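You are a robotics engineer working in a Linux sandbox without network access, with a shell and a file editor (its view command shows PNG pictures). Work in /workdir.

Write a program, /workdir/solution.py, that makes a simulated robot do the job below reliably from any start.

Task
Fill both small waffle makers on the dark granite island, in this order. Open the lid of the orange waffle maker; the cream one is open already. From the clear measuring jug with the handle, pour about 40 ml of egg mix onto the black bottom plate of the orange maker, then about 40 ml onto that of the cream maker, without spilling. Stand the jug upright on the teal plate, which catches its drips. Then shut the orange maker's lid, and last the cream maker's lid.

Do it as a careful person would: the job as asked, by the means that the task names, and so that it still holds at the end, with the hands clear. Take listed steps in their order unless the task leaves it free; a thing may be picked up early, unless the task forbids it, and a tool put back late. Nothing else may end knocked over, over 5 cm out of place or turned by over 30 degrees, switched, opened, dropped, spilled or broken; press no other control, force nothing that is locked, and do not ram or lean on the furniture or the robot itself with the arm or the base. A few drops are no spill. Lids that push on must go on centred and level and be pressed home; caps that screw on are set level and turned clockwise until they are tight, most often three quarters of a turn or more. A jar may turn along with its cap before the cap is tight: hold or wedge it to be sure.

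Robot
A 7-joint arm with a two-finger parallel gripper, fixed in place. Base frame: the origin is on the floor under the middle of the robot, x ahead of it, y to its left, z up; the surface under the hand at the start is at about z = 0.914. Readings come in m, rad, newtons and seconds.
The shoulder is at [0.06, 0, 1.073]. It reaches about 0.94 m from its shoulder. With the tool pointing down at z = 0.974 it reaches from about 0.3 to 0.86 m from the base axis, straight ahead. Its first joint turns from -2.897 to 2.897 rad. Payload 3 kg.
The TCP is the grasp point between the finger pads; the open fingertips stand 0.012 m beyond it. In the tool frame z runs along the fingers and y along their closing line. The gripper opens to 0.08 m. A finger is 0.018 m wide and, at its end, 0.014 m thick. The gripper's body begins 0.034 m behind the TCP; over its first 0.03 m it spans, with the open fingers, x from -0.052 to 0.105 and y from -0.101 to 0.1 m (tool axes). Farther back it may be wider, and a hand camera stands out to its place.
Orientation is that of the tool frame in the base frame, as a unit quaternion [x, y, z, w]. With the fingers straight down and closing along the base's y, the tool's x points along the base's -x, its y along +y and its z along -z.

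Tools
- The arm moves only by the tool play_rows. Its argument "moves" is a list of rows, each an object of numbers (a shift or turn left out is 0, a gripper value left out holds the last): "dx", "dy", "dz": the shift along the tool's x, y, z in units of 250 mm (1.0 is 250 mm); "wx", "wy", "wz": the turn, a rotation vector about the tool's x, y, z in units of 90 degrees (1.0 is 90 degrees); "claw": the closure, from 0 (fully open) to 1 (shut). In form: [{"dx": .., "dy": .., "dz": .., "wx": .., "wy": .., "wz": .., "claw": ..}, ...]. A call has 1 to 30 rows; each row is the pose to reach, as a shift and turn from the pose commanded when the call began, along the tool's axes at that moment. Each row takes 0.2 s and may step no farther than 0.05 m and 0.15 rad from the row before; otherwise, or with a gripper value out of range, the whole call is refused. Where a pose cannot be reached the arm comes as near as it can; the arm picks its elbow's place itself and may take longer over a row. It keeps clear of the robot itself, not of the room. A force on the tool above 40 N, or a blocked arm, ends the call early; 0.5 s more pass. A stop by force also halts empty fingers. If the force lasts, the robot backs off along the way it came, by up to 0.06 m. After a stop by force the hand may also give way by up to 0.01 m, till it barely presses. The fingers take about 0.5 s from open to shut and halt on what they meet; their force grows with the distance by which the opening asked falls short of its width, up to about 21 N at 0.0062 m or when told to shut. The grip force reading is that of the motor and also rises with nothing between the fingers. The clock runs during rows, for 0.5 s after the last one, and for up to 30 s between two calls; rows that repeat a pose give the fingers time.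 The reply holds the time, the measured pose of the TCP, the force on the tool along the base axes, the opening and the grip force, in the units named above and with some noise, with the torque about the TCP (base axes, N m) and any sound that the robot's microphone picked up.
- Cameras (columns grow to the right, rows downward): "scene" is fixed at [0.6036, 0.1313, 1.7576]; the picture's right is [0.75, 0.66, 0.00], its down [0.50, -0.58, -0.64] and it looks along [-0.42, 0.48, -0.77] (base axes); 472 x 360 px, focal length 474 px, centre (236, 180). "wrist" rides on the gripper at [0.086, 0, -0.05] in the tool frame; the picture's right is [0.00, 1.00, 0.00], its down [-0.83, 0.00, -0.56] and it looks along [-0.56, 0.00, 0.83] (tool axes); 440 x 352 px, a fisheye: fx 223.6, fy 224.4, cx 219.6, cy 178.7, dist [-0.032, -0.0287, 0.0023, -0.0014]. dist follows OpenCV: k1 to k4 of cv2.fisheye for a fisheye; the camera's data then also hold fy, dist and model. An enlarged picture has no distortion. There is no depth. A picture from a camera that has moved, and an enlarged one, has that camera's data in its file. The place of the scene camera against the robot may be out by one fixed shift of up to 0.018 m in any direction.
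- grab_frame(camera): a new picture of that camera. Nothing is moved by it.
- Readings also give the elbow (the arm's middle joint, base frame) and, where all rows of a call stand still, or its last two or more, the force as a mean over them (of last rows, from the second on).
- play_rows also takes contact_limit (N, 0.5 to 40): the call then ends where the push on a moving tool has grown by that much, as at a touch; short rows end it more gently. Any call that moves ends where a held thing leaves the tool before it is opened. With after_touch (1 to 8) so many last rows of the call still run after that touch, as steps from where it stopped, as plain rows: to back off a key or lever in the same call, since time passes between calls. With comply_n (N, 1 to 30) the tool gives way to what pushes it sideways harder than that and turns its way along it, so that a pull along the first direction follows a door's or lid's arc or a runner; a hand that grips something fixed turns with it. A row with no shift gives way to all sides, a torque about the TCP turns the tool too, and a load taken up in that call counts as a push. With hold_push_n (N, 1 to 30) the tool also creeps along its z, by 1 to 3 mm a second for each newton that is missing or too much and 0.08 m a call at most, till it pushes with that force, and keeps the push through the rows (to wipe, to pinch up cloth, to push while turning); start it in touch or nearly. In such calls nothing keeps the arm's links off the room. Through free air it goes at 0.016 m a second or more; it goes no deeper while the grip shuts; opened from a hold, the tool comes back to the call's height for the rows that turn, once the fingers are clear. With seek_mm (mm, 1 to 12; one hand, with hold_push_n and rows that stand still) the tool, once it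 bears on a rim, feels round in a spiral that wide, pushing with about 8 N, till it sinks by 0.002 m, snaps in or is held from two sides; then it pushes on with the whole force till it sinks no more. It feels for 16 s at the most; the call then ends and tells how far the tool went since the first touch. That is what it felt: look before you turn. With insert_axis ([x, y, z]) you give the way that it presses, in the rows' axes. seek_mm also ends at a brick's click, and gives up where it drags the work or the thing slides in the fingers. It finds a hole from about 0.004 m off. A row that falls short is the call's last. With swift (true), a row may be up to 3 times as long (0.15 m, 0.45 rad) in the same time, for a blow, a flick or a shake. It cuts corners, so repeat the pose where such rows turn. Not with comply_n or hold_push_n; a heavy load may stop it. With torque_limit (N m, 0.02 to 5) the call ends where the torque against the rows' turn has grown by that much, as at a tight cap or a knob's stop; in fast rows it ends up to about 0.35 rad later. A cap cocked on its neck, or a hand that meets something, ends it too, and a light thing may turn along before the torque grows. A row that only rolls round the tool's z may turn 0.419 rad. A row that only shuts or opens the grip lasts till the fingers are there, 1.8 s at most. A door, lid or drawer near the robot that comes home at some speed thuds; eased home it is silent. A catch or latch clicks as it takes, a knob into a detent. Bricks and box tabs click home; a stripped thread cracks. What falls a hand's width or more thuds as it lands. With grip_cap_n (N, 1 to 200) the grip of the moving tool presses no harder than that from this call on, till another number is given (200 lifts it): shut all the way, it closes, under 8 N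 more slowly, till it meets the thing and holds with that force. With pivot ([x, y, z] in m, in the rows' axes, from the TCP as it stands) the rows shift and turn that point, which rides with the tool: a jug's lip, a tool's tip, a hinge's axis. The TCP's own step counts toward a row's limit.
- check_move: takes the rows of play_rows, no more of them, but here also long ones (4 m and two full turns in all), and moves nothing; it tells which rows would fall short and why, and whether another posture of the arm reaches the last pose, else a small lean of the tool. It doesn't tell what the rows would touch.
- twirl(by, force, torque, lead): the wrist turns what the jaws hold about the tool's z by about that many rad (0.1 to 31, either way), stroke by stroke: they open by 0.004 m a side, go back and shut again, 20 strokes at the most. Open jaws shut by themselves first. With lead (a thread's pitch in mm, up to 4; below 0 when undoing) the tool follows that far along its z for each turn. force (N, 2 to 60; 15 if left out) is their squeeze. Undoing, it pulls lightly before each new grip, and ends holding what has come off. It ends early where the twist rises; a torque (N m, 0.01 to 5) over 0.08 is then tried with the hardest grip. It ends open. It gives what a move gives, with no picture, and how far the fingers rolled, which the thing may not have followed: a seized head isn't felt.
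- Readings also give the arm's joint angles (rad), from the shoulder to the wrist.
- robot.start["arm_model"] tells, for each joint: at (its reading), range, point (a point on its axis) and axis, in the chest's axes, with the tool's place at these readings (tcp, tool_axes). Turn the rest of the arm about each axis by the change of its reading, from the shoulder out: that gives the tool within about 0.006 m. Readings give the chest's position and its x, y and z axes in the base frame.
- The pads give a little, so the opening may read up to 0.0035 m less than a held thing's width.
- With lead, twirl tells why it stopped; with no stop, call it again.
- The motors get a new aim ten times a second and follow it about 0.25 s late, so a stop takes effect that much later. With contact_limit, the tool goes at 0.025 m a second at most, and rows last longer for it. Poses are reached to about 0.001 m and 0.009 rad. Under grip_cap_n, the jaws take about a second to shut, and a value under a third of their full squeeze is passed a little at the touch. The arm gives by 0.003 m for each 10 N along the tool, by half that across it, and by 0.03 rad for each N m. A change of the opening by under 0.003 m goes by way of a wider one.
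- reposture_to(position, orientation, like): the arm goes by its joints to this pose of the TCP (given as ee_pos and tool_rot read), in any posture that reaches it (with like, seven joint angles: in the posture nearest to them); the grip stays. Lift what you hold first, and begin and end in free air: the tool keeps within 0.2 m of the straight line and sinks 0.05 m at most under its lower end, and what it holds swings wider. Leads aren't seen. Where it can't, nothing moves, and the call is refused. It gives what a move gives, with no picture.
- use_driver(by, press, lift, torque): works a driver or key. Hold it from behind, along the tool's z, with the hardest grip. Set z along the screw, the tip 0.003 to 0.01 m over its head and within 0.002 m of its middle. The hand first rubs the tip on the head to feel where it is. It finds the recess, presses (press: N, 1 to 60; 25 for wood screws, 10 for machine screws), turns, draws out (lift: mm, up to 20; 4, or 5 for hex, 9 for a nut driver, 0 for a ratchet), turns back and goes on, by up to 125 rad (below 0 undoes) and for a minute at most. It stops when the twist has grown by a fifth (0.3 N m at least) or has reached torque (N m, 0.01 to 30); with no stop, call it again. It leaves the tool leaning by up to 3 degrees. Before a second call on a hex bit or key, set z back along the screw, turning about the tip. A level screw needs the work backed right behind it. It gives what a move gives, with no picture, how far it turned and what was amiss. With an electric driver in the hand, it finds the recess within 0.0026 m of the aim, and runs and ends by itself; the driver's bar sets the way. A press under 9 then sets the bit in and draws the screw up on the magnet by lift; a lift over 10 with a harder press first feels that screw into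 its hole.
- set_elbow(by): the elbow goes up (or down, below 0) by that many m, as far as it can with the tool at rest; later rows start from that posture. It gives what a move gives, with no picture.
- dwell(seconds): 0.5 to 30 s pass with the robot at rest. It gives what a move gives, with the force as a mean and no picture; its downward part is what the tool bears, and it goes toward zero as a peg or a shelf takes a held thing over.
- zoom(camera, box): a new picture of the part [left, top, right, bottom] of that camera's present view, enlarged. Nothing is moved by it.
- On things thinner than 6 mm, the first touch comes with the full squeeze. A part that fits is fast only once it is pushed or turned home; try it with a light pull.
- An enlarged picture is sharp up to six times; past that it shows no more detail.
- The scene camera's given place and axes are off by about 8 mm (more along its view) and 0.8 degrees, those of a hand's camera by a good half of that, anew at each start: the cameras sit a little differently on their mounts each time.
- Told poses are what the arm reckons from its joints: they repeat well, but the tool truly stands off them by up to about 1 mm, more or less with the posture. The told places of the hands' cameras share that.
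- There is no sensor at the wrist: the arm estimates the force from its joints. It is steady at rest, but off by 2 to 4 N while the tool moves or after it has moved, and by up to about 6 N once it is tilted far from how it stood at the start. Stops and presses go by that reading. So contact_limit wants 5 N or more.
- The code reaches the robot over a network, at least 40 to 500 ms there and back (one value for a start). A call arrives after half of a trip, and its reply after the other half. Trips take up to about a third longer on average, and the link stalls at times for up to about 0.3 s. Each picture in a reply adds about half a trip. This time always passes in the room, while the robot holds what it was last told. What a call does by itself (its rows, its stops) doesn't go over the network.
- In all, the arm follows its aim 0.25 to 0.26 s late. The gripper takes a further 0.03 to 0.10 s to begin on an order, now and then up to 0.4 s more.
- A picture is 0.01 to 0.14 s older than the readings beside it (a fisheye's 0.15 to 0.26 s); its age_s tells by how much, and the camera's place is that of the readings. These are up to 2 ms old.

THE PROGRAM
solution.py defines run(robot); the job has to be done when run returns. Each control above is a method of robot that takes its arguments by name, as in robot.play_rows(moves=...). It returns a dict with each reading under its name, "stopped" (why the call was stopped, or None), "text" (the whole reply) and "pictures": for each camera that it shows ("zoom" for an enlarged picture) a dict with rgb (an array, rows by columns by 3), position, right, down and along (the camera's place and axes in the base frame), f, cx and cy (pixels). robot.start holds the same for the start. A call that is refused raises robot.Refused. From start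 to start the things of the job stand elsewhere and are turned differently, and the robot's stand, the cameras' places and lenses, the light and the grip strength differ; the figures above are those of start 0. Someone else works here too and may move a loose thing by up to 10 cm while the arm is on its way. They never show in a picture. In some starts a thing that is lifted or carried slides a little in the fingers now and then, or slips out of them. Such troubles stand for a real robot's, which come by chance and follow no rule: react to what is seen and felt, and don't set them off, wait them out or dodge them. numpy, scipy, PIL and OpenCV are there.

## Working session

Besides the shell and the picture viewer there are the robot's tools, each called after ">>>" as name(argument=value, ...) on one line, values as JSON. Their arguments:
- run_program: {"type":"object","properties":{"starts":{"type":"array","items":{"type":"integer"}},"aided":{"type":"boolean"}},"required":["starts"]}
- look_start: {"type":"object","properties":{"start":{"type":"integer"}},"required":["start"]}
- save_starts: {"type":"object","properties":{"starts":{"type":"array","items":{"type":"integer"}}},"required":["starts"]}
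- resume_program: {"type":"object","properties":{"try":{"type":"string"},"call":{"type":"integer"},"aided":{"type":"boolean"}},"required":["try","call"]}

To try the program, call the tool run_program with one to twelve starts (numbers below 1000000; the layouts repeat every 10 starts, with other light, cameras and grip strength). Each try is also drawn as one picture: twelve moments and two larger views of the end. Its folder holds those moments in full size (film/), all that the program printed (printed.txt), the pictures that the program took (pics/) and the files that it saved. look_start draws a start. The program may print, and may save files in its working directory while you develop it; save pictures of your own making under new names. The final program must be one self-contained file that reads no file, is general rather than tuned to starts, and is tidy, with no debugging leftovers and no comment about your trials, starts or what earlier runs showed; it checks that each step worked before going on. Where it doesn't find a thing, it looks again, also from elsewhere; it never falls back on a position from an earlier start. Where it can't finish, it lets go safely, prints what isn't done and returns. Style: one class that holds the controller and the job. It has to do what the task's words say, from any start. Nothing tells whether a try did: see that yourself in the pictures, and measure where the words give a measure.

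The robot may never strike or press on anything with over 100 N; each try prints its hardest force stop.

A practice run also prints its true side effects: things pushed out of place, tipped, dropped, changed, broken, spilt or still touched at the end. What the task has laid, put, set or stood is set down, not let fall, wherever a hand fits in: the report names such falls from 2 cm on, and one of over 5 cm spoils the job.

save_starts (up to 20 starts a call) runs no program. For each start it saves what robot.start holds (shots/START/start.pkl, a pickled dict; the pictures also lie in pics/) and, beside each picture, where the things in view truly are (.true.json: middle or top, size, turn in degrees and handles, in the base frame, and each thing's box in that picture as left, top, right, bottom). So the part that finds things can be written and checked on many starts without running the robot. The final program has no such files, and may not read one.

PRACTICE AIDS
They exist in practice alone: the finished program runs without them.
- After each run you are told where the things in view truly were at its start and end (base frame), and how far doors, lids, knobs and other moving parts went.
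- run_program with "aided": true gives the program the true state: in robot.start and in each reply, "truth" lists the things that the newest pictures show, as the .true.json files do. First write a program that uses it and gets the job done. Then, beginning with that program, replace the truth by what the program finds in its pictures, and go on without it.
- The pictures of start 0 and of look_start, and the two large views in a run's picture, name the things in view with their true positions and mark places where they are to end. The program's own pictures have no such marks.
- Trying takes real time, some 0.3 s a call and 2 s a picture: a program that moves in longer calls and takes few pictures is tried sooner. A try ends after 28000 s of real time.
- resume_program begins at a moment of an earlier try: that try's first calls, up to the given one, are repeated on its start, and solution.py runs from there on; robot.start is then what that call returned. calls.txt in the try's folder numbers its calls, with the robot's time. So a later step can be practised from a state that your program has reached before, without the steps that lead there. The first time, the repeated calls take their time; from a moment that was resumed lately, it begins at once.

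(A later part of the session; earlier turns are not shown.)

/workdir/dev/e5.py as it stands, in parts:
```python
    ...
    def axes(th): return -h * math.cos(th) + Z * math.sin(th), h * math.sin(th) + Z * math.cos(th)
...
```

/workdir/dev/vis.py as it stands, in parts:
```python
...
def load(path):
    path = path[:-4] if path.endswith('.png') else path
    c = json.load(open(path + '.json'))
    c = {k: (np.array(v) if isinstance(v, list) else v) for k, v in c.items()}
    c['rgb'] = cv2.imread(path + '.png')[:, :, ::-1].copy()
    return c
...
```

View /workdir/tmp/a.png

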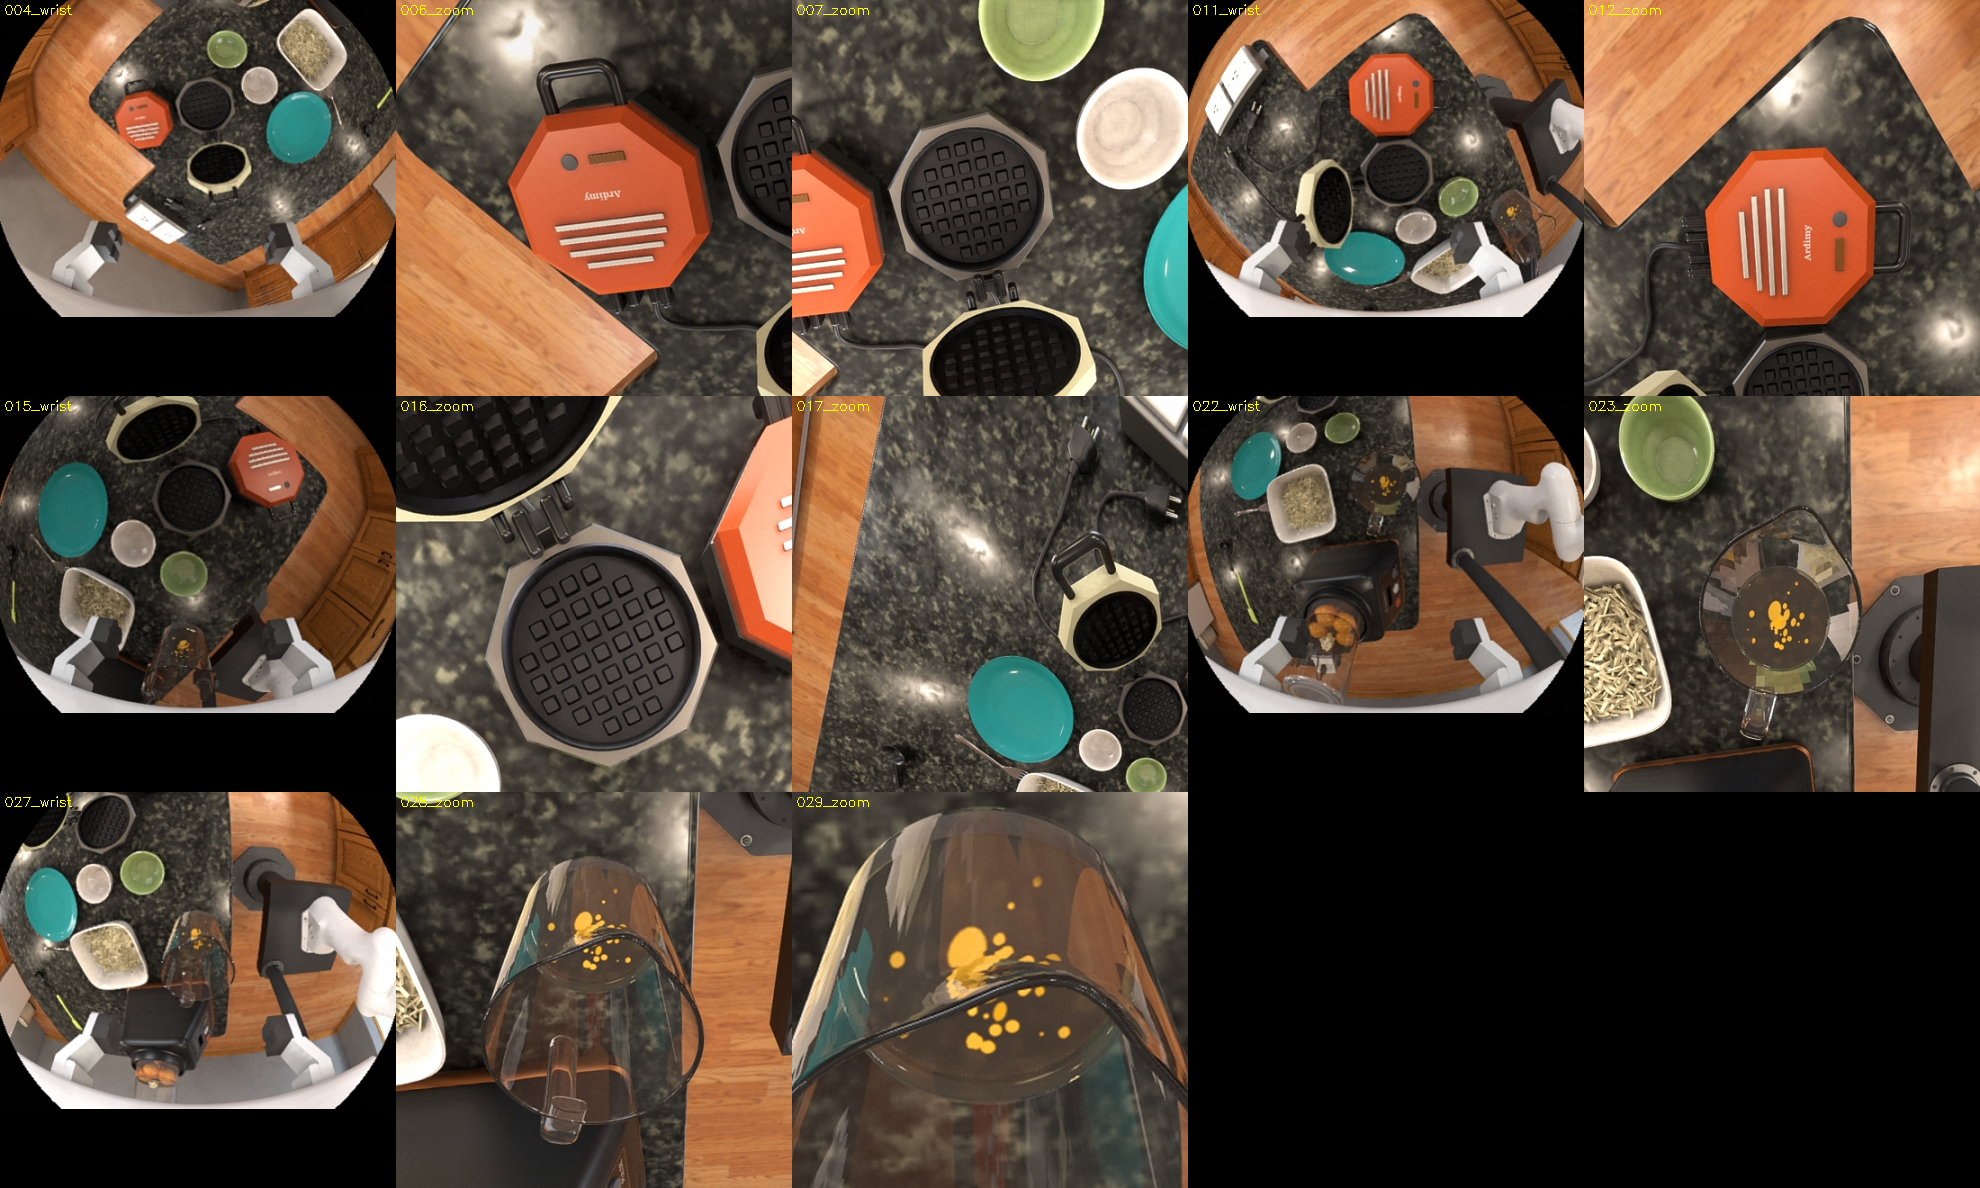

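```bash
cd /workdir
cat > dev/p0_head.py <<'E'
"""Fill two waffle makers from a measuring jug, park the jug on the teal plate, shut both lids."""
import math
from collections import namedtuple

import cv2
import numpy as np
from scipy import ndimage
from scipy.optimize import least_squares
from scipy.spatial.transform import Rotation

rad = math.radians
UP = np.array([0.0, 0.0, 1.0])
COUNTER = 0.914


def heading(angle):
    return np.array([math.cos(angle), math.sin(angle), 0.0])


def bearing(v):
    return math.atan2(v[1], v[0])


def wrap(angle):
    return (angle + math.pi) % (2 * math.pi) - math.pi


def turn(vector):
    return Rotation.from_rotvec(vector).as_matrix()


def at_height(p, z):
    return np.array([p[0], p[1], z])


def apart(a, b):
    """Distance in the plane of the counter."""
    return math.hypot(a[0] - b[0], a[1] - b[1])


class Picture:
    """An image with its camera. 'mount' corrects the told camera: shift and turn in its own axes."""

    def __init__(self, data, mount=None):
        self.data = data
        self.rgb = np.asarray(data['rgb'], np.float32)
        self.grey = self.rgb.mean(axis=2)
        self.size = np.array(self.grey.shape[::-1])
        self.focal = np.array([data['f'], data.get('fy', data['f'])])
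        self.dist = np.array(data['dist']) if 'dist' in data else None
        self.centre = np.array([data['cx'], data['cy']]) - 0.5
        self.axes = Rotation.from_matrix(np.column_stack([data['right'], data['down'], data['along']])).as_matrix()
        self.eye = np.array(data['position'], float)
        if mount is not None:
            self.eye = self.eye + self.axes @ mount[:3]
            self.axes = self.axes @ turn(mount[3:])

    def pixels(self, points):
        v = (np.asarray(points) - self.eye) @ self.axes
        if self.dist is None:
            return self.centre + self.focal * v[..., :2] / np.maximum(v[..., 2:], 1e-6)
        off = np.maximum(np.hypot(v[..., 0], v[..., 1]), 1e-9)
        angle = np.minimum(np.arctan2(off, v[..., 2]), 1.3)
        bent = angle * np.polyval([*self.dist[::-1], 1.0], angle ** 2)
        return self.centre + self.focal * v[..., :2] * (bent / off)[..., None]

    def rays(self, pixels):
        xy = (np.asarray(pixels, float) - self.centre) / self.focal
        if self.dist is not None:
            flat = cv2.fisheye.undistortPoints(xy.reshape(-1, 1, 2), np.eye(3), self.dist)
            xy = flat.reshape(xy.shape)
        return np.concatenate([xy, np.ones_like(xy[..., :1])], axis=-1) @ self.axes.T

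    def on_level(self, pixels, z):
        """Where the rays of these pixels meet the level z."""
        d = self.rays(pixels)
        return self.eye + d * (z - self.eye[2]) / np.minimum(d[..., 2:], -1e-3)

    def shows(self, pixels, margin=1):
        inside = np.all((pixels >= margin) & (pixels <= self.size - 1 - margin), axis=-1)
        if self.dist is not None:
            inside &= np.linalg.norm((pixels - self.centre) / self.focal, axis=-1) < 0.95
        return inside

    def sample(self, image, pixels):
        return ndimage.map_coordinates(image, [pixels[..., 1], pixels[..., 0]], order=1, mode='nearest')

    def plan(self, image, middle, half, step):
        """The level through 'middle' seen from above: image (columns along x), seen mask, and each cell's place."""
        ticks = np.arange(-round(half / step), round(half / step) + 1) * step
        places = middle + np.stack([*np.meshgrid(ticks, ticks), np.zeros((len(ticks),) * 2)], axis=-1)
        pixels = self.pixels(places).astype(np.float32)
        return cv2.remap(image, pixels[..., 0], pixels[..., 1], cv2.INTER_CUBIC), self.shows(pixels), places


def band_pass(image, fine, coarse):
    return cv2.GaussianBlur(image, (0, 0), fine) - cv2.GaussianBlur(image, (0, 0), coarse)


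def peak_shift(before, peak, after):
    """Sub-sample place of a maximum from its two neighbours."""
    return 0.5 * (before - after) / np.minimum(before - 2 * peak + after, -1e-9)


def granite_matches(a, b, middle, reach):
    """Pixel pairs of two pictures that show the same specks of the counter."""
    step, half = 0.0015, 11
    plans = []
    for picture in (a, b):
        image, seen, places = picture.plan(picture.rgb, middle, 0.36, step)
        grey = np.maximum(image.mean(axis=2), 0)
        steep = np.linalg.norm(places - picture.eye, axis=-1) < 1.75 * (picture.eye[2] - COUNTER)
        stone = seen & steep & (np.ptp(image, axis=2) < 0.25 * grey + 14) & (grey < 150)
        stone = cv2.erode(stone.astype(np.uint8), np.ones((2 * half + 1,) * 2, np.uint8))
        plans.append((band_pass(np.log(grey + 15), 0.8, 5), stone))
    (first, stone_a), (second, stone_b) = plans
    wide = half + reach
    pairs = []
    for row in range(wide, len(first) - wide, 10):
        for col in range(wide, len(first) - wide, 10):
            if not (stone_a[row, col] and stone_b[row, col]):
                continue
            score = cv2.matchTemplate(second[row - wide:row + wide + 1, col - wide:col + wide + 1],
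                                      first[row - half:row + half + 1, col - half:col + half + 1],
                                      cv2.TM_CCOEFF_NORMED)
            _, best, _, (x, y) = cv2.minMaxLoc(score)
            if best > 0.7 and 0 < x < 2 * reach and 0 < y < 2 * reach:
                shift = [x - reach + peak_shift(*score[y, x - 1:x + 2]), y - reach + peak_shift(*score[y - 1:y + 2, x]), 0]
                pairs.append((a.pixels(places[row, col]), b.pixels(places[row, col] + step * np.array(shift))))
    return np.array(pairs).reshape(-1, 2, 2)


def calibrate_mount(frames, middle):
    """How the wrist camera sits on its mount, from the counter's pattern in several frames.

    Returns the correction and the number of specks that agree with it.
    """
    mount, agreeing = np.zeros(6), 0
    spread = np.array([0.004] * 3 + [0.008] * 3)
    for reach, tolerance in ((16, 0.002), (4, 0.0006)):
        pictures = [Picture(frame, mount) for frame in frames]
        links = [(i, j, granite_matches(pictures[i], pictures[j], middle, reach))
                 for i in range(len(frames)) for j in range(i)]
        links = [link for link in links if len(link[2])]
        if not links:
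            break

        def gaps(m):
            views = [Picture(frame, m) for frame in frames]
            return np.concatenate([(views[i].on_level(px[:, 0], COUNTER) - views[j].on_level(px[:, 1], COUNTER))[:, :2]
                                   for i, j, px in links])

        mount = least_squares(lambda m: np.r_[gaps(m).ravel() / tolerance, 0.5 * m / spread], mount,
                              loss='cauchy', x_scale=spread).x
        agreeing = int(np.sum(np.linalg.norm(gaps(mount), axis=1) < 0.0012))
    return mount, agreeing
E
cat > dev/data.py <<'E'
import sys, glob, json, time
sys.path.insert(0, '/workdir/dev')
import vis
from vis import load
import numpy as np
def truth(n):
    T = {}
    for k in (n % 10, n % 10 + 10):
        for cam in ('scene', 'wrist'):
            for t in json.load(open(f'/workdir/shots/{k}/pics/000_{cam}.true.json'))['things']: T.setdefault(t['name'], t)
    return T
def pics(run, kind):
    return [load(p) for p in sorted(glob.glob(f'/workdir/runs/{run}/pics/*_{kind}.png'))]
def lib():
    g = {}
    for p in sorted(glob.glob('/workdir/dev/p[0-9]*.py')): exec(compile(open(p).read(), p, 'exec'), g)
    return g
E
cat > tmp/t_cal.py <<'E'
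import sys; sys.path.insert(0,'dev')
from data import *
globals().update(lib())
import pickle
M={}
for n in (0,1,2,3,4,5,7,8,9):
    W=pics(f'009_start{n}','wrist'); T=truth(n)
    mid=at_height((np.array(T['cream waffle maker']['centre'])*2+T['measuring jug']['centre'])/3,COUNTER)
    t=time.time(); m,k=calibrate_mount(W[1:],mid); t=time.time()-t
    m2,k2=calibrate_mount(W[1:4],mid); m3,k3=calibrate_mount([W[0],W[1],W[2]],mid)
    f=lambda m:np.r_[m[:3]*1000,np.degrees(m[3:])].round(2)
    print(n,f(m),k,round(t,1),f(m2-m),k2,f(m3-m),k3)
    M[n]=m
    # fisheye against zoom
    Zs=pics(f'009_start{n}','zoom'); a=Picture(W[2]); b=Picture(Zs[2]); o=at_height(T['orange waffle maker']['centre'],0.95)
    ia=a.plan(a.grey,o,0.07,0.0007)[0]; ib=cv2.GaussianBlur(b.plan(b.grey,o,0.07,0.0007)[0],(0,0),1.2)
    (dx,dy),_=cv2.phaseCorrelate(band_pass(ia,1,6),band_pass(ib,1,6),cv2.createHanningWindow(ia.shape,cv2.CV_32F))
    print('    zoom-fish px',(a.pixels(o+[dx*0.0007,dy*0.0007,0])-a.pixels(o)).round(2))
pickle.dump(M,open('tmp/mounts.pkl','wb'))
E
python3 tmp/t_cal.py
```

```text
0 [ 3.99 -1.82  0.66  0.11  0.07 -0.12] 1361 4.6 [ 0.11  0.05 -0.32 -0.   -0.01 -0.01] 516 [ 0.23 -1.02 -2.69 -0.18  0.   -0.13] 399
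    zoom-fish px [0.26 0.14]
1 [ 2.9  -5.17 -6.36  0.4  -0.24  0.69] 1023 5.1 [ 0.05 -0.41  0.75 -0.02  0.   -0.  ] 415 [-0.93 -1.07 -1.67 -0.17  0.14  0.04] 350
    zoom-fish px [0.17 0.12]
2 [ 2.63 -1.35 -5.45  0.09 -0.13 -0.5 ] 1903 4.7 [ 0.   -0.28  0.63 -0.01  0.02 -0.04] 661 [ 0.19 -0.7  -0.49 -0.11  0.02 -0.02] 393
    zoom-fish px [0.1  0.22]
3 [-1.64  0.44  2.6   0.17  0.22 -0.25] 1630 4.6 [ 0.08 -0.38  0.68 -0.03 -0.01  0.01] 598 [ 0.01 -0.31  0.39 -0.02  0.06 -0.14] 580
    zoom-fish px [0.19 0.19]
4 [ 3.85 -2.33 -6.9   0.66 -0.39 -0.2 ] 1435 5.1 [-0.02 -0.65  0.59 -0.06  0.02 -0.03] 536 [-0.8  -0.46 -0.15 -0.07  0.14  0.07] 427
    zoom-fish px [0.15 0.23]
5 [ 3.38 -0.6  -1.35  0.27  0.07  0.08] 1295 4.6 [ 0.31 -0.58  1.31 -0.01 -0.04  0.04] 502 [0.17 0.13 0.19 0.04 0.04 0.03] 427
    zoom-fish px [0.17 0.11]
7 [ 0.88  6.11  9.52  0.23 -0.16  0.28] 1146 4.5 [ 0.05 -1.15  1.29 -0.08 -0.04  0.11] 465 [-0.37 -1.26  0.25 -0.12  0.07 -0.03] 332
    zoom-fish px [0.15 0.12]
8 [-4.36  2.26 -1.34 -0.11 -0.34  0.35] 1398 4.3 [ 0.12 -0.3   0.48 -0.02 -0.01  0.01] 473 [ 0.18 -0.26  0.01 -0.04  0.02 -0.05] 373
    zoom-fish px [0.21 0.08]
9 [-0.26 -2.38 11.65  0.03  0.06 -0.45] 1100 4.2 [ 0.01  0.12 -0.    0.01  0.04 -0.13] 501 [-0.04  0.19 -0.2   0.01  0.06 -0.07] 528
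    zoom-fish px [0.13 0.12]
```

```bash
cd /workdir; cat >> dev/data.py <<'E'
import cv2, math, pickle
def grid_view(P, o, ex, ey, xr, yr, res, gain=1.0, grid=0.01):
    xs = np.arange(xr[0], xr[1] - 1e-9, res); ys = np.arange(yr[1], yr[0] + 1e-9, -res)
    X = np.asarray(o) + xs[None, :, None] * np.asarray(ex) + ys[:, None, None] * np.asarray(ey)
    u = P.pixels(X).astype(np.float32)
    im = (cv2.remap(P.rgb[:, :, ::-1].copy(), u[..., 0], u[..., 1], cv2.INTER_CUBIC) * gain).clip(0, 255).astype(np.uint8)
    if grid:
        for x in np.arange(math.ceil(xr[0] / grid), xr[1] / grid):
            for y in np.arange(math.ceil(yr[0] / grid), yr[1] / grid):
                px = (int(round((x * grid - xr[0]) / res)), int(round((yr[1] - y * grid) / res)))
                cv2.circle(im, px, 2 if (x % 5 == 0 and y % 5 == 0) else 1, (0, 255, 0) if (x % 5 == 0 or y % 5 == 0) else (255, 255, 0), -1)
            cv2.putText(im, '%d' % round(x * grid * 100), (int((x * grid - xr[0]) / res) - 5, 12), 0, 0.4, (0, 255, 255), 1)
        for y in np.arange(math.ceil(yr[0] / grid), yr[1] / grid):
            cv2.putText(im, '%d' % round(y * grid * 100), (2, int((yr[1] - y * grid) / res) + 4), 0, 0.4, (0, 255, 255), 1)
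    return im
def tile(ims, n, path='/workdir/tmp/a.png'):
    h = max(i.shape[0] for i in ims); w = max(i.shape[1] for i in ims)
    ims = [cv2.copyMakeBorder(i, 0, h - i.shape[0], 0, w - i.shape[1], 0) for i in ims]
    while len(ims) % n: ims.append(np.zeros_like(ims[0]))
    cv2.imwrite(path, np.vstack([np.hstack(ims[i:i + n]) for i in range(0, len(ims), n)]))
E
cat > tmp/r3.py <<'E'
import sys; sys.path.insert(0,'dev')
from data import *
globals().update(lib())
M=pickle.load(open('tmp/mounts.pkl','rb'))
def height(Ps,o,ex,ey,mask,zs):
    # plane sweep
    sc=[]
    for z in zs:
        I=[band_pass(grid_view(P,at_height(o,z),ex,ey,(-0.1,0.11),(-0.08,0.08),0.0004,1,0).mean(axis=2).astype(np.float32),1.5,6)[mask] for P in Ps]
        sc.append(np.corrcoef(I)[0,1])
    return round(zs[int(np.argmax(sc))],4), round(max(sc),2)
X,Y=np.meshgrid(np.arange(-0.1,0.11-1e-9,0.0004),np.arange(0.08,-0.08+1e-9,-0.0004)); Rr=np.hypot(X,Y)
for n in (0,2,4,9,8):
    Zs=[Picture(z,M[n]) for z in pics(f'009_start{n}','zoom')]; T=truth(n)
    f=heading(rad(T['orange waffle maker']['yaw'])); s=np.cross(UP,f); o=np.array(T['orange waffle maker']['centre'])+0.0115*f
    f2=heading(rad(T['cream waffle maker']['yaw'])); s2=np.cross(UP,f2); c=np.array(T['cream waffle maker']['centre'])+0.0115*f2
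    zs=np.arange(0.94,1.01,0.0005)
    print(n,'lid top',height([Zs[0],Zs[2]],o,f,s,(Rr<0.045)&(X>0.003),zs),'handle',height([Zs[0],Zs[2]],o,f,s,(X>0.07)&(X<0.09)&(abs(Y)<0.025),zs),
      'rim',height([Zs[1],Zs[3]],c,f2,s2,(Rr>0.052)&(Rr<0.062),zs),'studs',height([Zs[1],Zs[3]],c,f2,s2,(Rr<0.035),zs))
    if n==9:
        tile([grid_view(Zs[2],at_height(o,0.98),f,s,(-0.1,0.11),(-0.08,0.08),0.00022,1.2),grid_view(Zs[3],at_height(c,0.963),f2,s2,(-0.1,0.11),(-0.08,0.08),0.00022,1.5)],2)
E
python3 tmp/r3.py
```

```text
0 lid top (np.float64(0.9955), np.float64(0.86)) handle (np.float64(0.9805), np.float64(0.19)) rim (np.float64(0.9665), np.float64(0.85)) studs (np.float64(0.9595), np.float64(0.8))
2 lid top (np.float64(0.9965), np.float64(0.9)) handle (np.float64(0.9815), np.float64(0.32)) rim (np.float64(0.9685), np.float64(0.85)) studs (np.float64(0.9625), np.float64(0.9))
4 lid top (np.float64(0.997), np.float64(0.91)) handle (np.float64(0.983), np.float64(0.32)) rim (np.float64(0.9695), np.float64(0.81)) studs (np.float64(0.9635), np.float64(0.87))
9 lid top (np.float64(0.995), np.float64(0.84)) handle (np.float64(0.981), np.float64(0.28)) rim (np.float64(0.9675), np.float64(0.78)) studs (np.float64(0.961), np.float64(0.79))
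8 lid top (np.float64(0.9965), np.float64(0.85)) handle (np.float64(0.982), np.float64(0.27)) rim (np.float64(0.967), np.float64(0.8)) studs (np.float64(0.96), np.float64(0.87))
```

View /workdir/tmp/a.png

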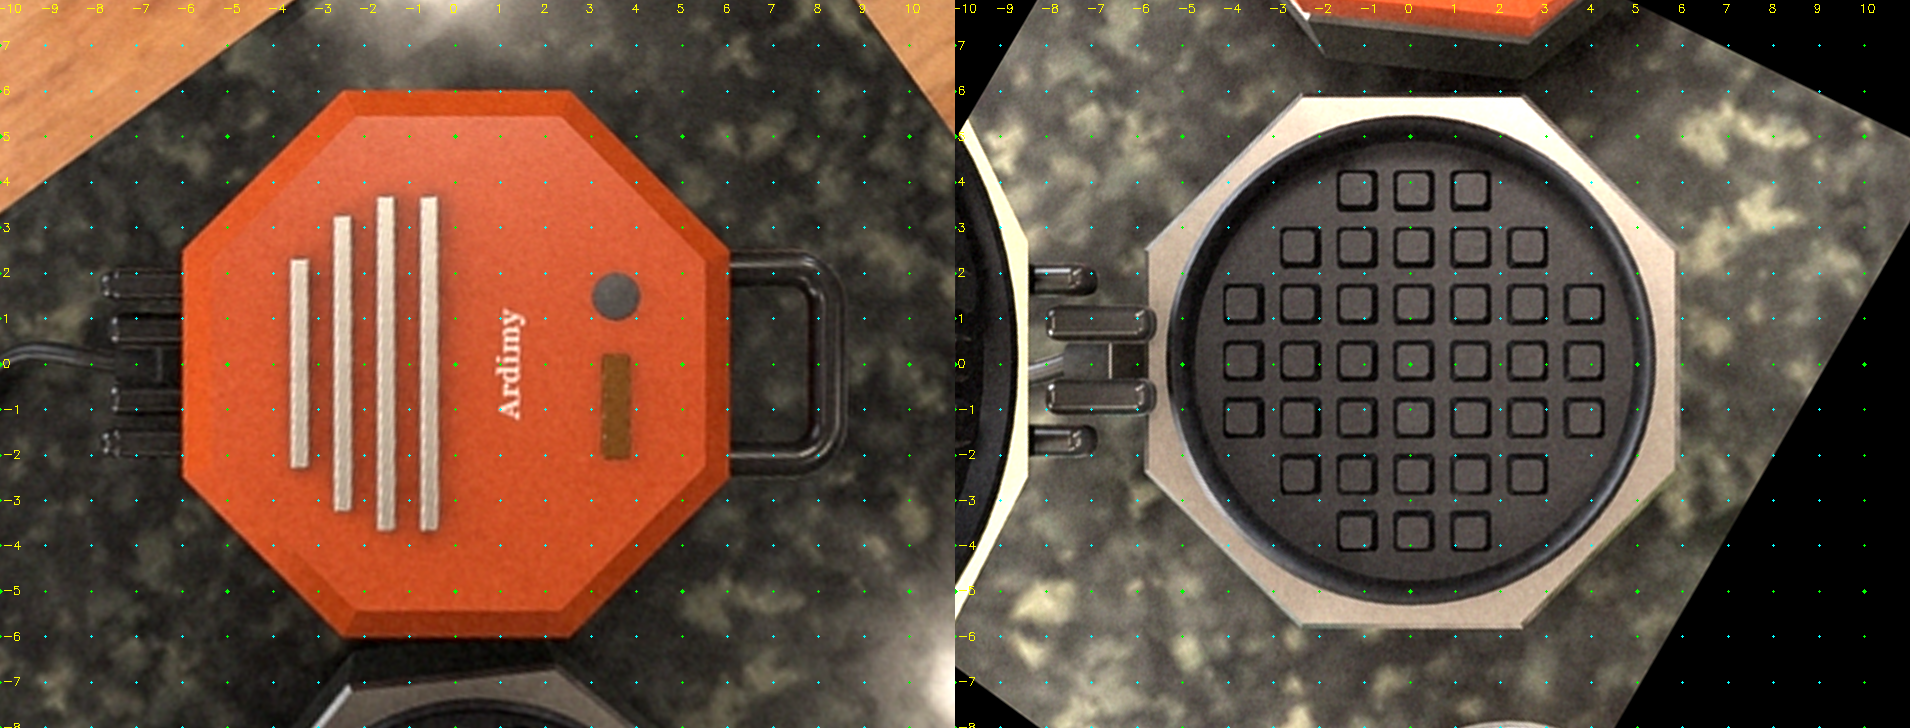

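```bash
cd /workdir
cat > tmp/r4.py <<'E'
import sys; sys.path.insert(0,'dev')
from data import *
globals().update(lib())
M=pickle.load(open('tmp/mounts.pkl','rb'))
Zs=[Picture(z,M[1]) for z in pics('003_start1','zoom')]
h=heading(rad(135)); s=np.cross(UP,h); o=np.array([0.393,0.244,0.914])-0.0145*h
tile([grid_view(Zs[3],o,h,UP,(-0.08,0.12),(-0.03,0.16),0.00022,1.2),grid_view(Zs[0],o+0.145*UP,h,s,(-0.08,0.12),(-0.095,0.095),0.00022,1.5)],2)
E
python3 tmp/r4.py
```

```text
(no output)
```

View /workdir/tmp/a.png

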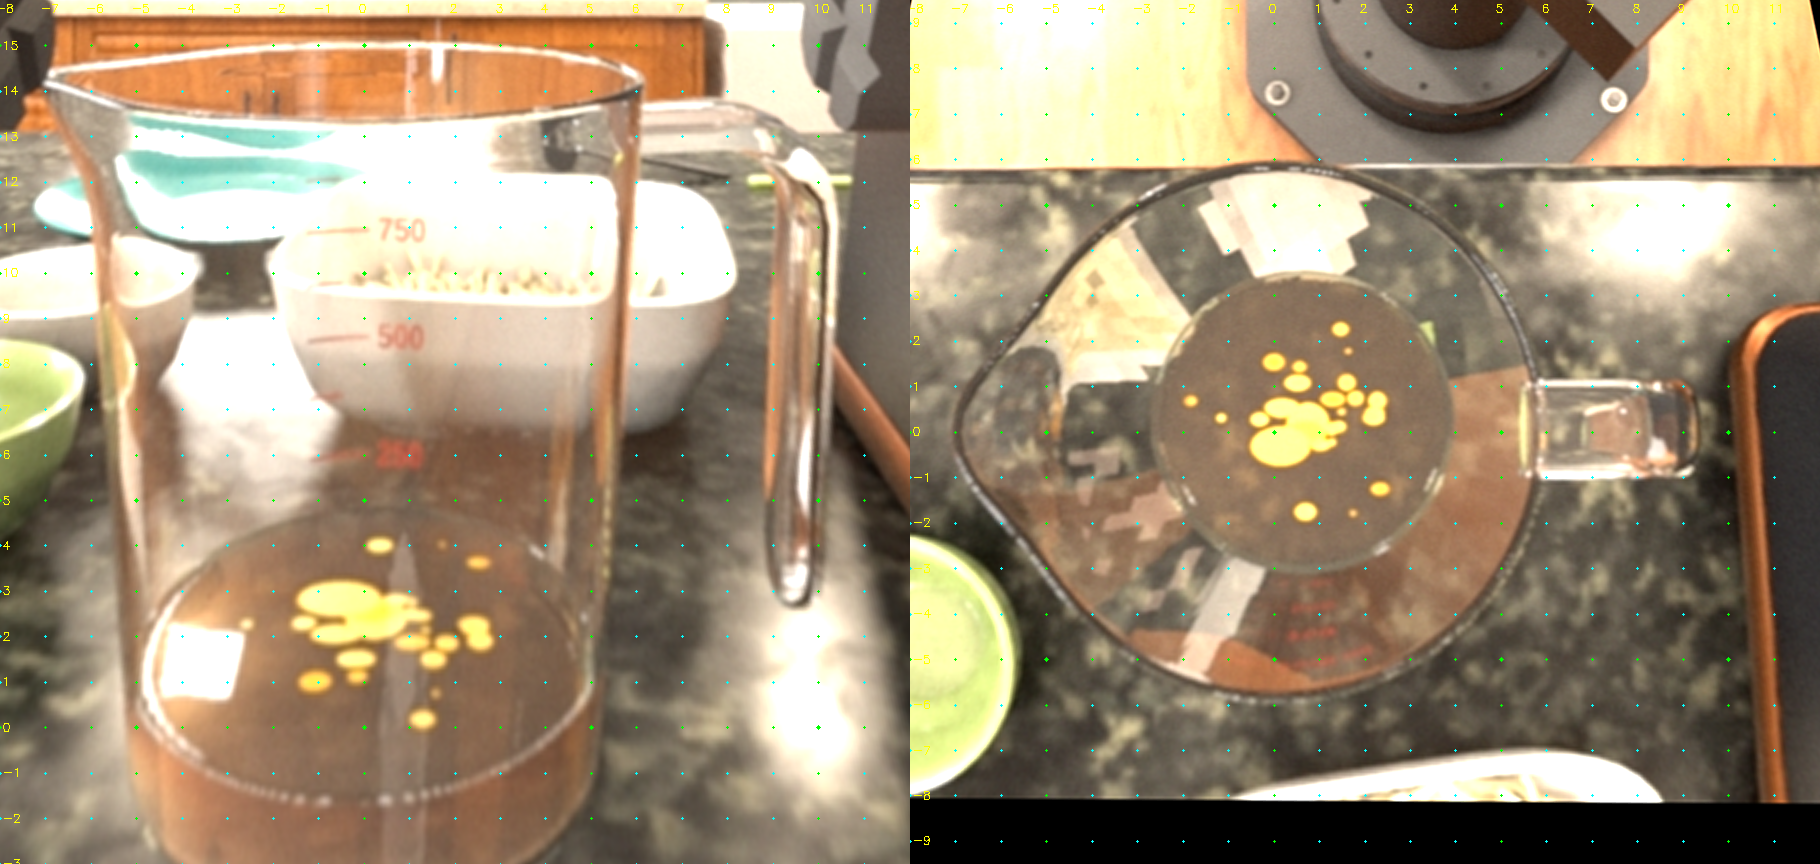

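```bash
cd /workdir && ls && ls dev runs tmp && cat dev/base.py
```

```text
dev
pics
runs
shots
solution.py
start0
tmp
dev:
base.py
data.py
e1.py
e2.py
e3.py
e4.py
e5.py
e6.py
e7.py
p0_head.py
vis.py

runs:
002_start0
003_start1
004_start9
005_start9
006_start9
007_start9
008_start9
009_start0
009_start1
009_start2
009_start3
009_start4
009_start5
009_start6
009_start7
009_start8
009_start9
010_start11
011_start11

tmp:
a.png
m_scene.png
m_wrist.png
mont.py
mounts.pkl
r1.py
r2.py
r3.py
r4.py
t_cal.py
tile.py
vol.py
import math, pickle, time
import numpy as np, cv2
from scipy.spatial.transform import Rotation as Rot, Slerp
np.set_printoptions(precision=4, suppress=True, linewidth=160)
Z = np.array([0., 0., 1.])
def unit(v):
    v = np.asarray(v, float); return v / np.linalg.norm(v)
def heading(a): return np.array([math.cos(a), math.sin(a), 0.])
def rotvec(v): return Rot.from_rotvec(v).as_matrix()
def tool_axes(az, pitch):
    """tool z leans from straight down toward az by pitch; tool x (camera side) ... x = -heading at pitch 0"""
    h = heading(az)
    z = -Z * math.cos(pitch) + h * math.sin(pitch)
    x = -h * math.cos(pitch) - Z * math.sin(pitch)
    return np.column_stack([x, np.cross(z, x), z])
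CAM_P = np.array([0.0868, 0, -0.0506]); CAM_TILT = math.asin(0.5624)
class Arm:
    def __init__(s, m, chest):
        s.q0 = np.array(m['at']); s.rng = np.array(m['range']); s.pt = np.array(m['point']) + chest
        s.ax = np.array([unit(a) for a in m['axis']]); s.p0 = np.array(m['tcp']) + chest; s.R0 = np.array(m['tool_axes']).T
    def fk(s, q):
        R = np.eye(3); t = np.zeros(3); pts = []; axs = []
        for i in range(7):
            p = R @ s.pt[i] + t; a = R @ s.ax[i]; pts.append(p); axs.append(a)
            d = q[i] - s.q0[i]; K = np.array([[0, -a[2], a[1]], [a[2], 0, -a[0]], [-a[1], a[0], 0]])
            Q = np.eye(3) + math.sin(d) * K + (1 - math.cos(d)) * K @ K
            R = Q @ R; t = Q @ (t - p) + p
        return R @ s.p0 + t, R @ s.R0, np.array(pts), np.array(axs)
class Bot:
    def __init__(s, robot):
        s.robot = robot; s.r = robot.start; s.claw = 0.0; s.take(robot.start); s.log = []
        s.truth = {}
        s.note(robot.start)
    def note(s, r):
        for t in r.get('truth', []): s.truth[t['name']] = t
    def take(s, r):
        if 'ee_pos' in r:
            s.r = r; s.p = np.array(r['ee_pos'], float); s.R = Rot.from_quat(r['tool_rot']).as_matrix(); s.q = np.array(r['joint angles'])
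        return r
    def play(s, poses, claw=None, **kw):
        if claw is not None: s.claw = claw
        for k in range(0, len(poses), 30):
            rows = []
            for p, R in poses[k:k + 30]:
                d = s.R.T @ (p - s.p) / 0.25; w = Rot.from_matrix(s.R.T @ R).as_rotvec() / (math.pi / 2)
                rows.append(dict(dx=d[0], dy=d[1], dz=d[2], wx=w[0], wy=w[1], wz=w[2], claw=s.claw))
            rows = [{a: float(b) for a, b in r.items()} for r in rows]
            r = s.take(s.robot.play_rows(moves=rows, **kw))
            if r['stopped']:
                print('STOP', r['stopped']); break
        return r
    def line(s, p0, R0, p1, R1, dp=0.04, da=0.12):
        w = Rot.from_matrix(R1 @ R0.T).as_rotvec()
        n = max(1, math.ceil(np.linalg.norm(p1 - p0) / dp), math.ceil(np.linalg.norm(w) / da))
        return [(p0 + (p1 - p0) * k / n, rotvec(w * k / n) @ R0) for k in range(1, n + 1)]
    def go(s, p=None, R=None, dp=0.04, da=0.12, claw=None, **kw):
        p = s.p if p is None else np.asarray(p, float); R = s.R if R is None else R
        r = s.play(s.line(s.p, s.R, p, R, dp, da), claw, **kw)
        e = np.linalg.norm(s.p - p); a = Rot.from_matrix(s.R.T @ R).magnitude()
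        if e > 0.003 or a > 0.02: print('  go: off by', round(e, 4), round(a, 3), 'q', s.q, [l for l in r['text'].split('\n') if 'short' in l])
        return r
    def cam_pose(s, eye, az, look):
        """tool pose with the wrist camera at eye, looking toward az, 'look' rad off straight down"""
        R = tool_axes(az, look - CAM_TILT)
        return np.asarray(eye) - R @ CAM_P, R
    def wzoom(s, point, half):
        pic = s.r0pic
    def wrist_px(s, P):
        c = s.p + s.R @ CAM_P
        al = s.R @ np.array([-math.sin(CAM_TILT), 0, math.cos(CAM_TILT)]); ri = s.R[:, 1]; dn = np.cross(al, ri)
        v = np.array([ri, dn, al]) @ (np.asarray(P) - c)
        th = math.atan2(math.hypot(v[0], v[1]), v[2]); td = th * (1 - 0.032 * th**2 - 0.0287 * th**4 + 0.0023 * th**6 - 0.0014 * th**8)
        k = td / max(1e-9, math.hypot(v[0], v[1]))
        return np.array([219.6 + 223.6 * k * v[0], 178.7 + 224.4 * k * v[1]]), np.linalg.norm(v)
    def wzoom(s, P, size):
        u, d = s.wrist_px(P); h = 224 * size / d / 2
        box = [max(0, u[0] - h), max(0, u[1] - h), min(440, u[0] + h), min(352, u[1] + h)]
        r = s.robot.zoom(camera='wrist', box=[int(round(b)) for b in box]); s.note(r)
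        return r['pictures']['zoom']
    def szoom(s, P, size):
        c = s.robot.start['pictures'].get('scene') or s.scene()
        v = np.array([c['right'], c['down'], c['along']]) @ (np.asarray(P) - c['position'])
        u = np.array([c['cx'], c['cy']]) + c['f'] * v[:2] / v[2]; h = c['f'] * size / v[2] / 2
        box = [max(0, u[0] - h), max(0, u[1] - h), min(472, u[0] + h), min(360, u[1] + h)]
        r = s.robot.zoom(camera='scene', box=[int(round(b)) for b in box]); s.note(r)
        return r['pictures']['zoom']
    def scene(s):
        r = s.robot.grab_frame(camera='scene'); s.note(r); return r['pictures']['scene']
    def wrist(s):
        r = s.robot.grab_frame(camera='wrist'); s.note(r); return r['pictures']['wrist']
    def arm_az(s, p): return math.atan2(p[1], p[0] - 0.06)
    def travel(s, p, R, dp=0.04, da=0.12, claw=None, **kw):
        """cylindrical path; the hand turns the way that joint 7 allows"""
        def split(p, R):
            az = math.atan2(R[1, 1], R[0, 1]) + math.pi / 2
            a = s.arm_az(p)
            tw = (az - a + 5.5) % (2 * math.pi) - 5.5
            return np.array([a, math.hypot(p[0] - 0.06, p[1]), p[2], tw]), rotvec(-az * Z) @ R
        p = np.asarray(p, float)
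        u0, B0 = split(s.p, s.R); u1, B1 = split(p, R)
        u0[3] += 2 * math.pi * round((-math.pi - s.q[6] - u0[3]) / (2 * math.pi))
        w = Rot.from_matrix(B1 @ B0.T).as_rotvec(); d = u1 - u0
        n = max(1, math.ceil(math.sqrt((d[0] * max(u0[1], u1[1]))**2 + d[1]**2 + d[2]**2) / dp), math.ceil(math.hypot(d[0] + d[3], np.linalg.norm(w)) / da))
        poses = []
        for k in range(1, n + 1):
            u = u0 + d * k / n
            poses.append((np.array([0.06, 0, u[2]]) + u[1] * heading(u[0]), rotvec((u[0] + u[3]) * Z) @ rotvec(w * k / n) @ B0))
        chunk = max(1, min(30, int(2.8 / da)))
        for k in range(0, n, chunk):
            r = s.play(poses[k:k + chunk], claw, **kw)
        e = np.linalg.norm(s.p - p); a = Rot.from_matrix(s.R.T @ R).magnitude()
        if e > 0.003 or a > 0.02: print('  travel: off by', round(e, 4), round(a, 3), 'q', s.q, [l for l in r['text'].split('\n') if 'short' in l])
        return r
def ori(az, phi): return tool_axes(az, math.radians(phi)) @ np.diag([-1, -1, 1])
def jug_state(b):
    j = b.truth['measuring jug']
    return j['centre'], j['yaw'], j['tilt'], j['handles'], j['foot_top_z']
```

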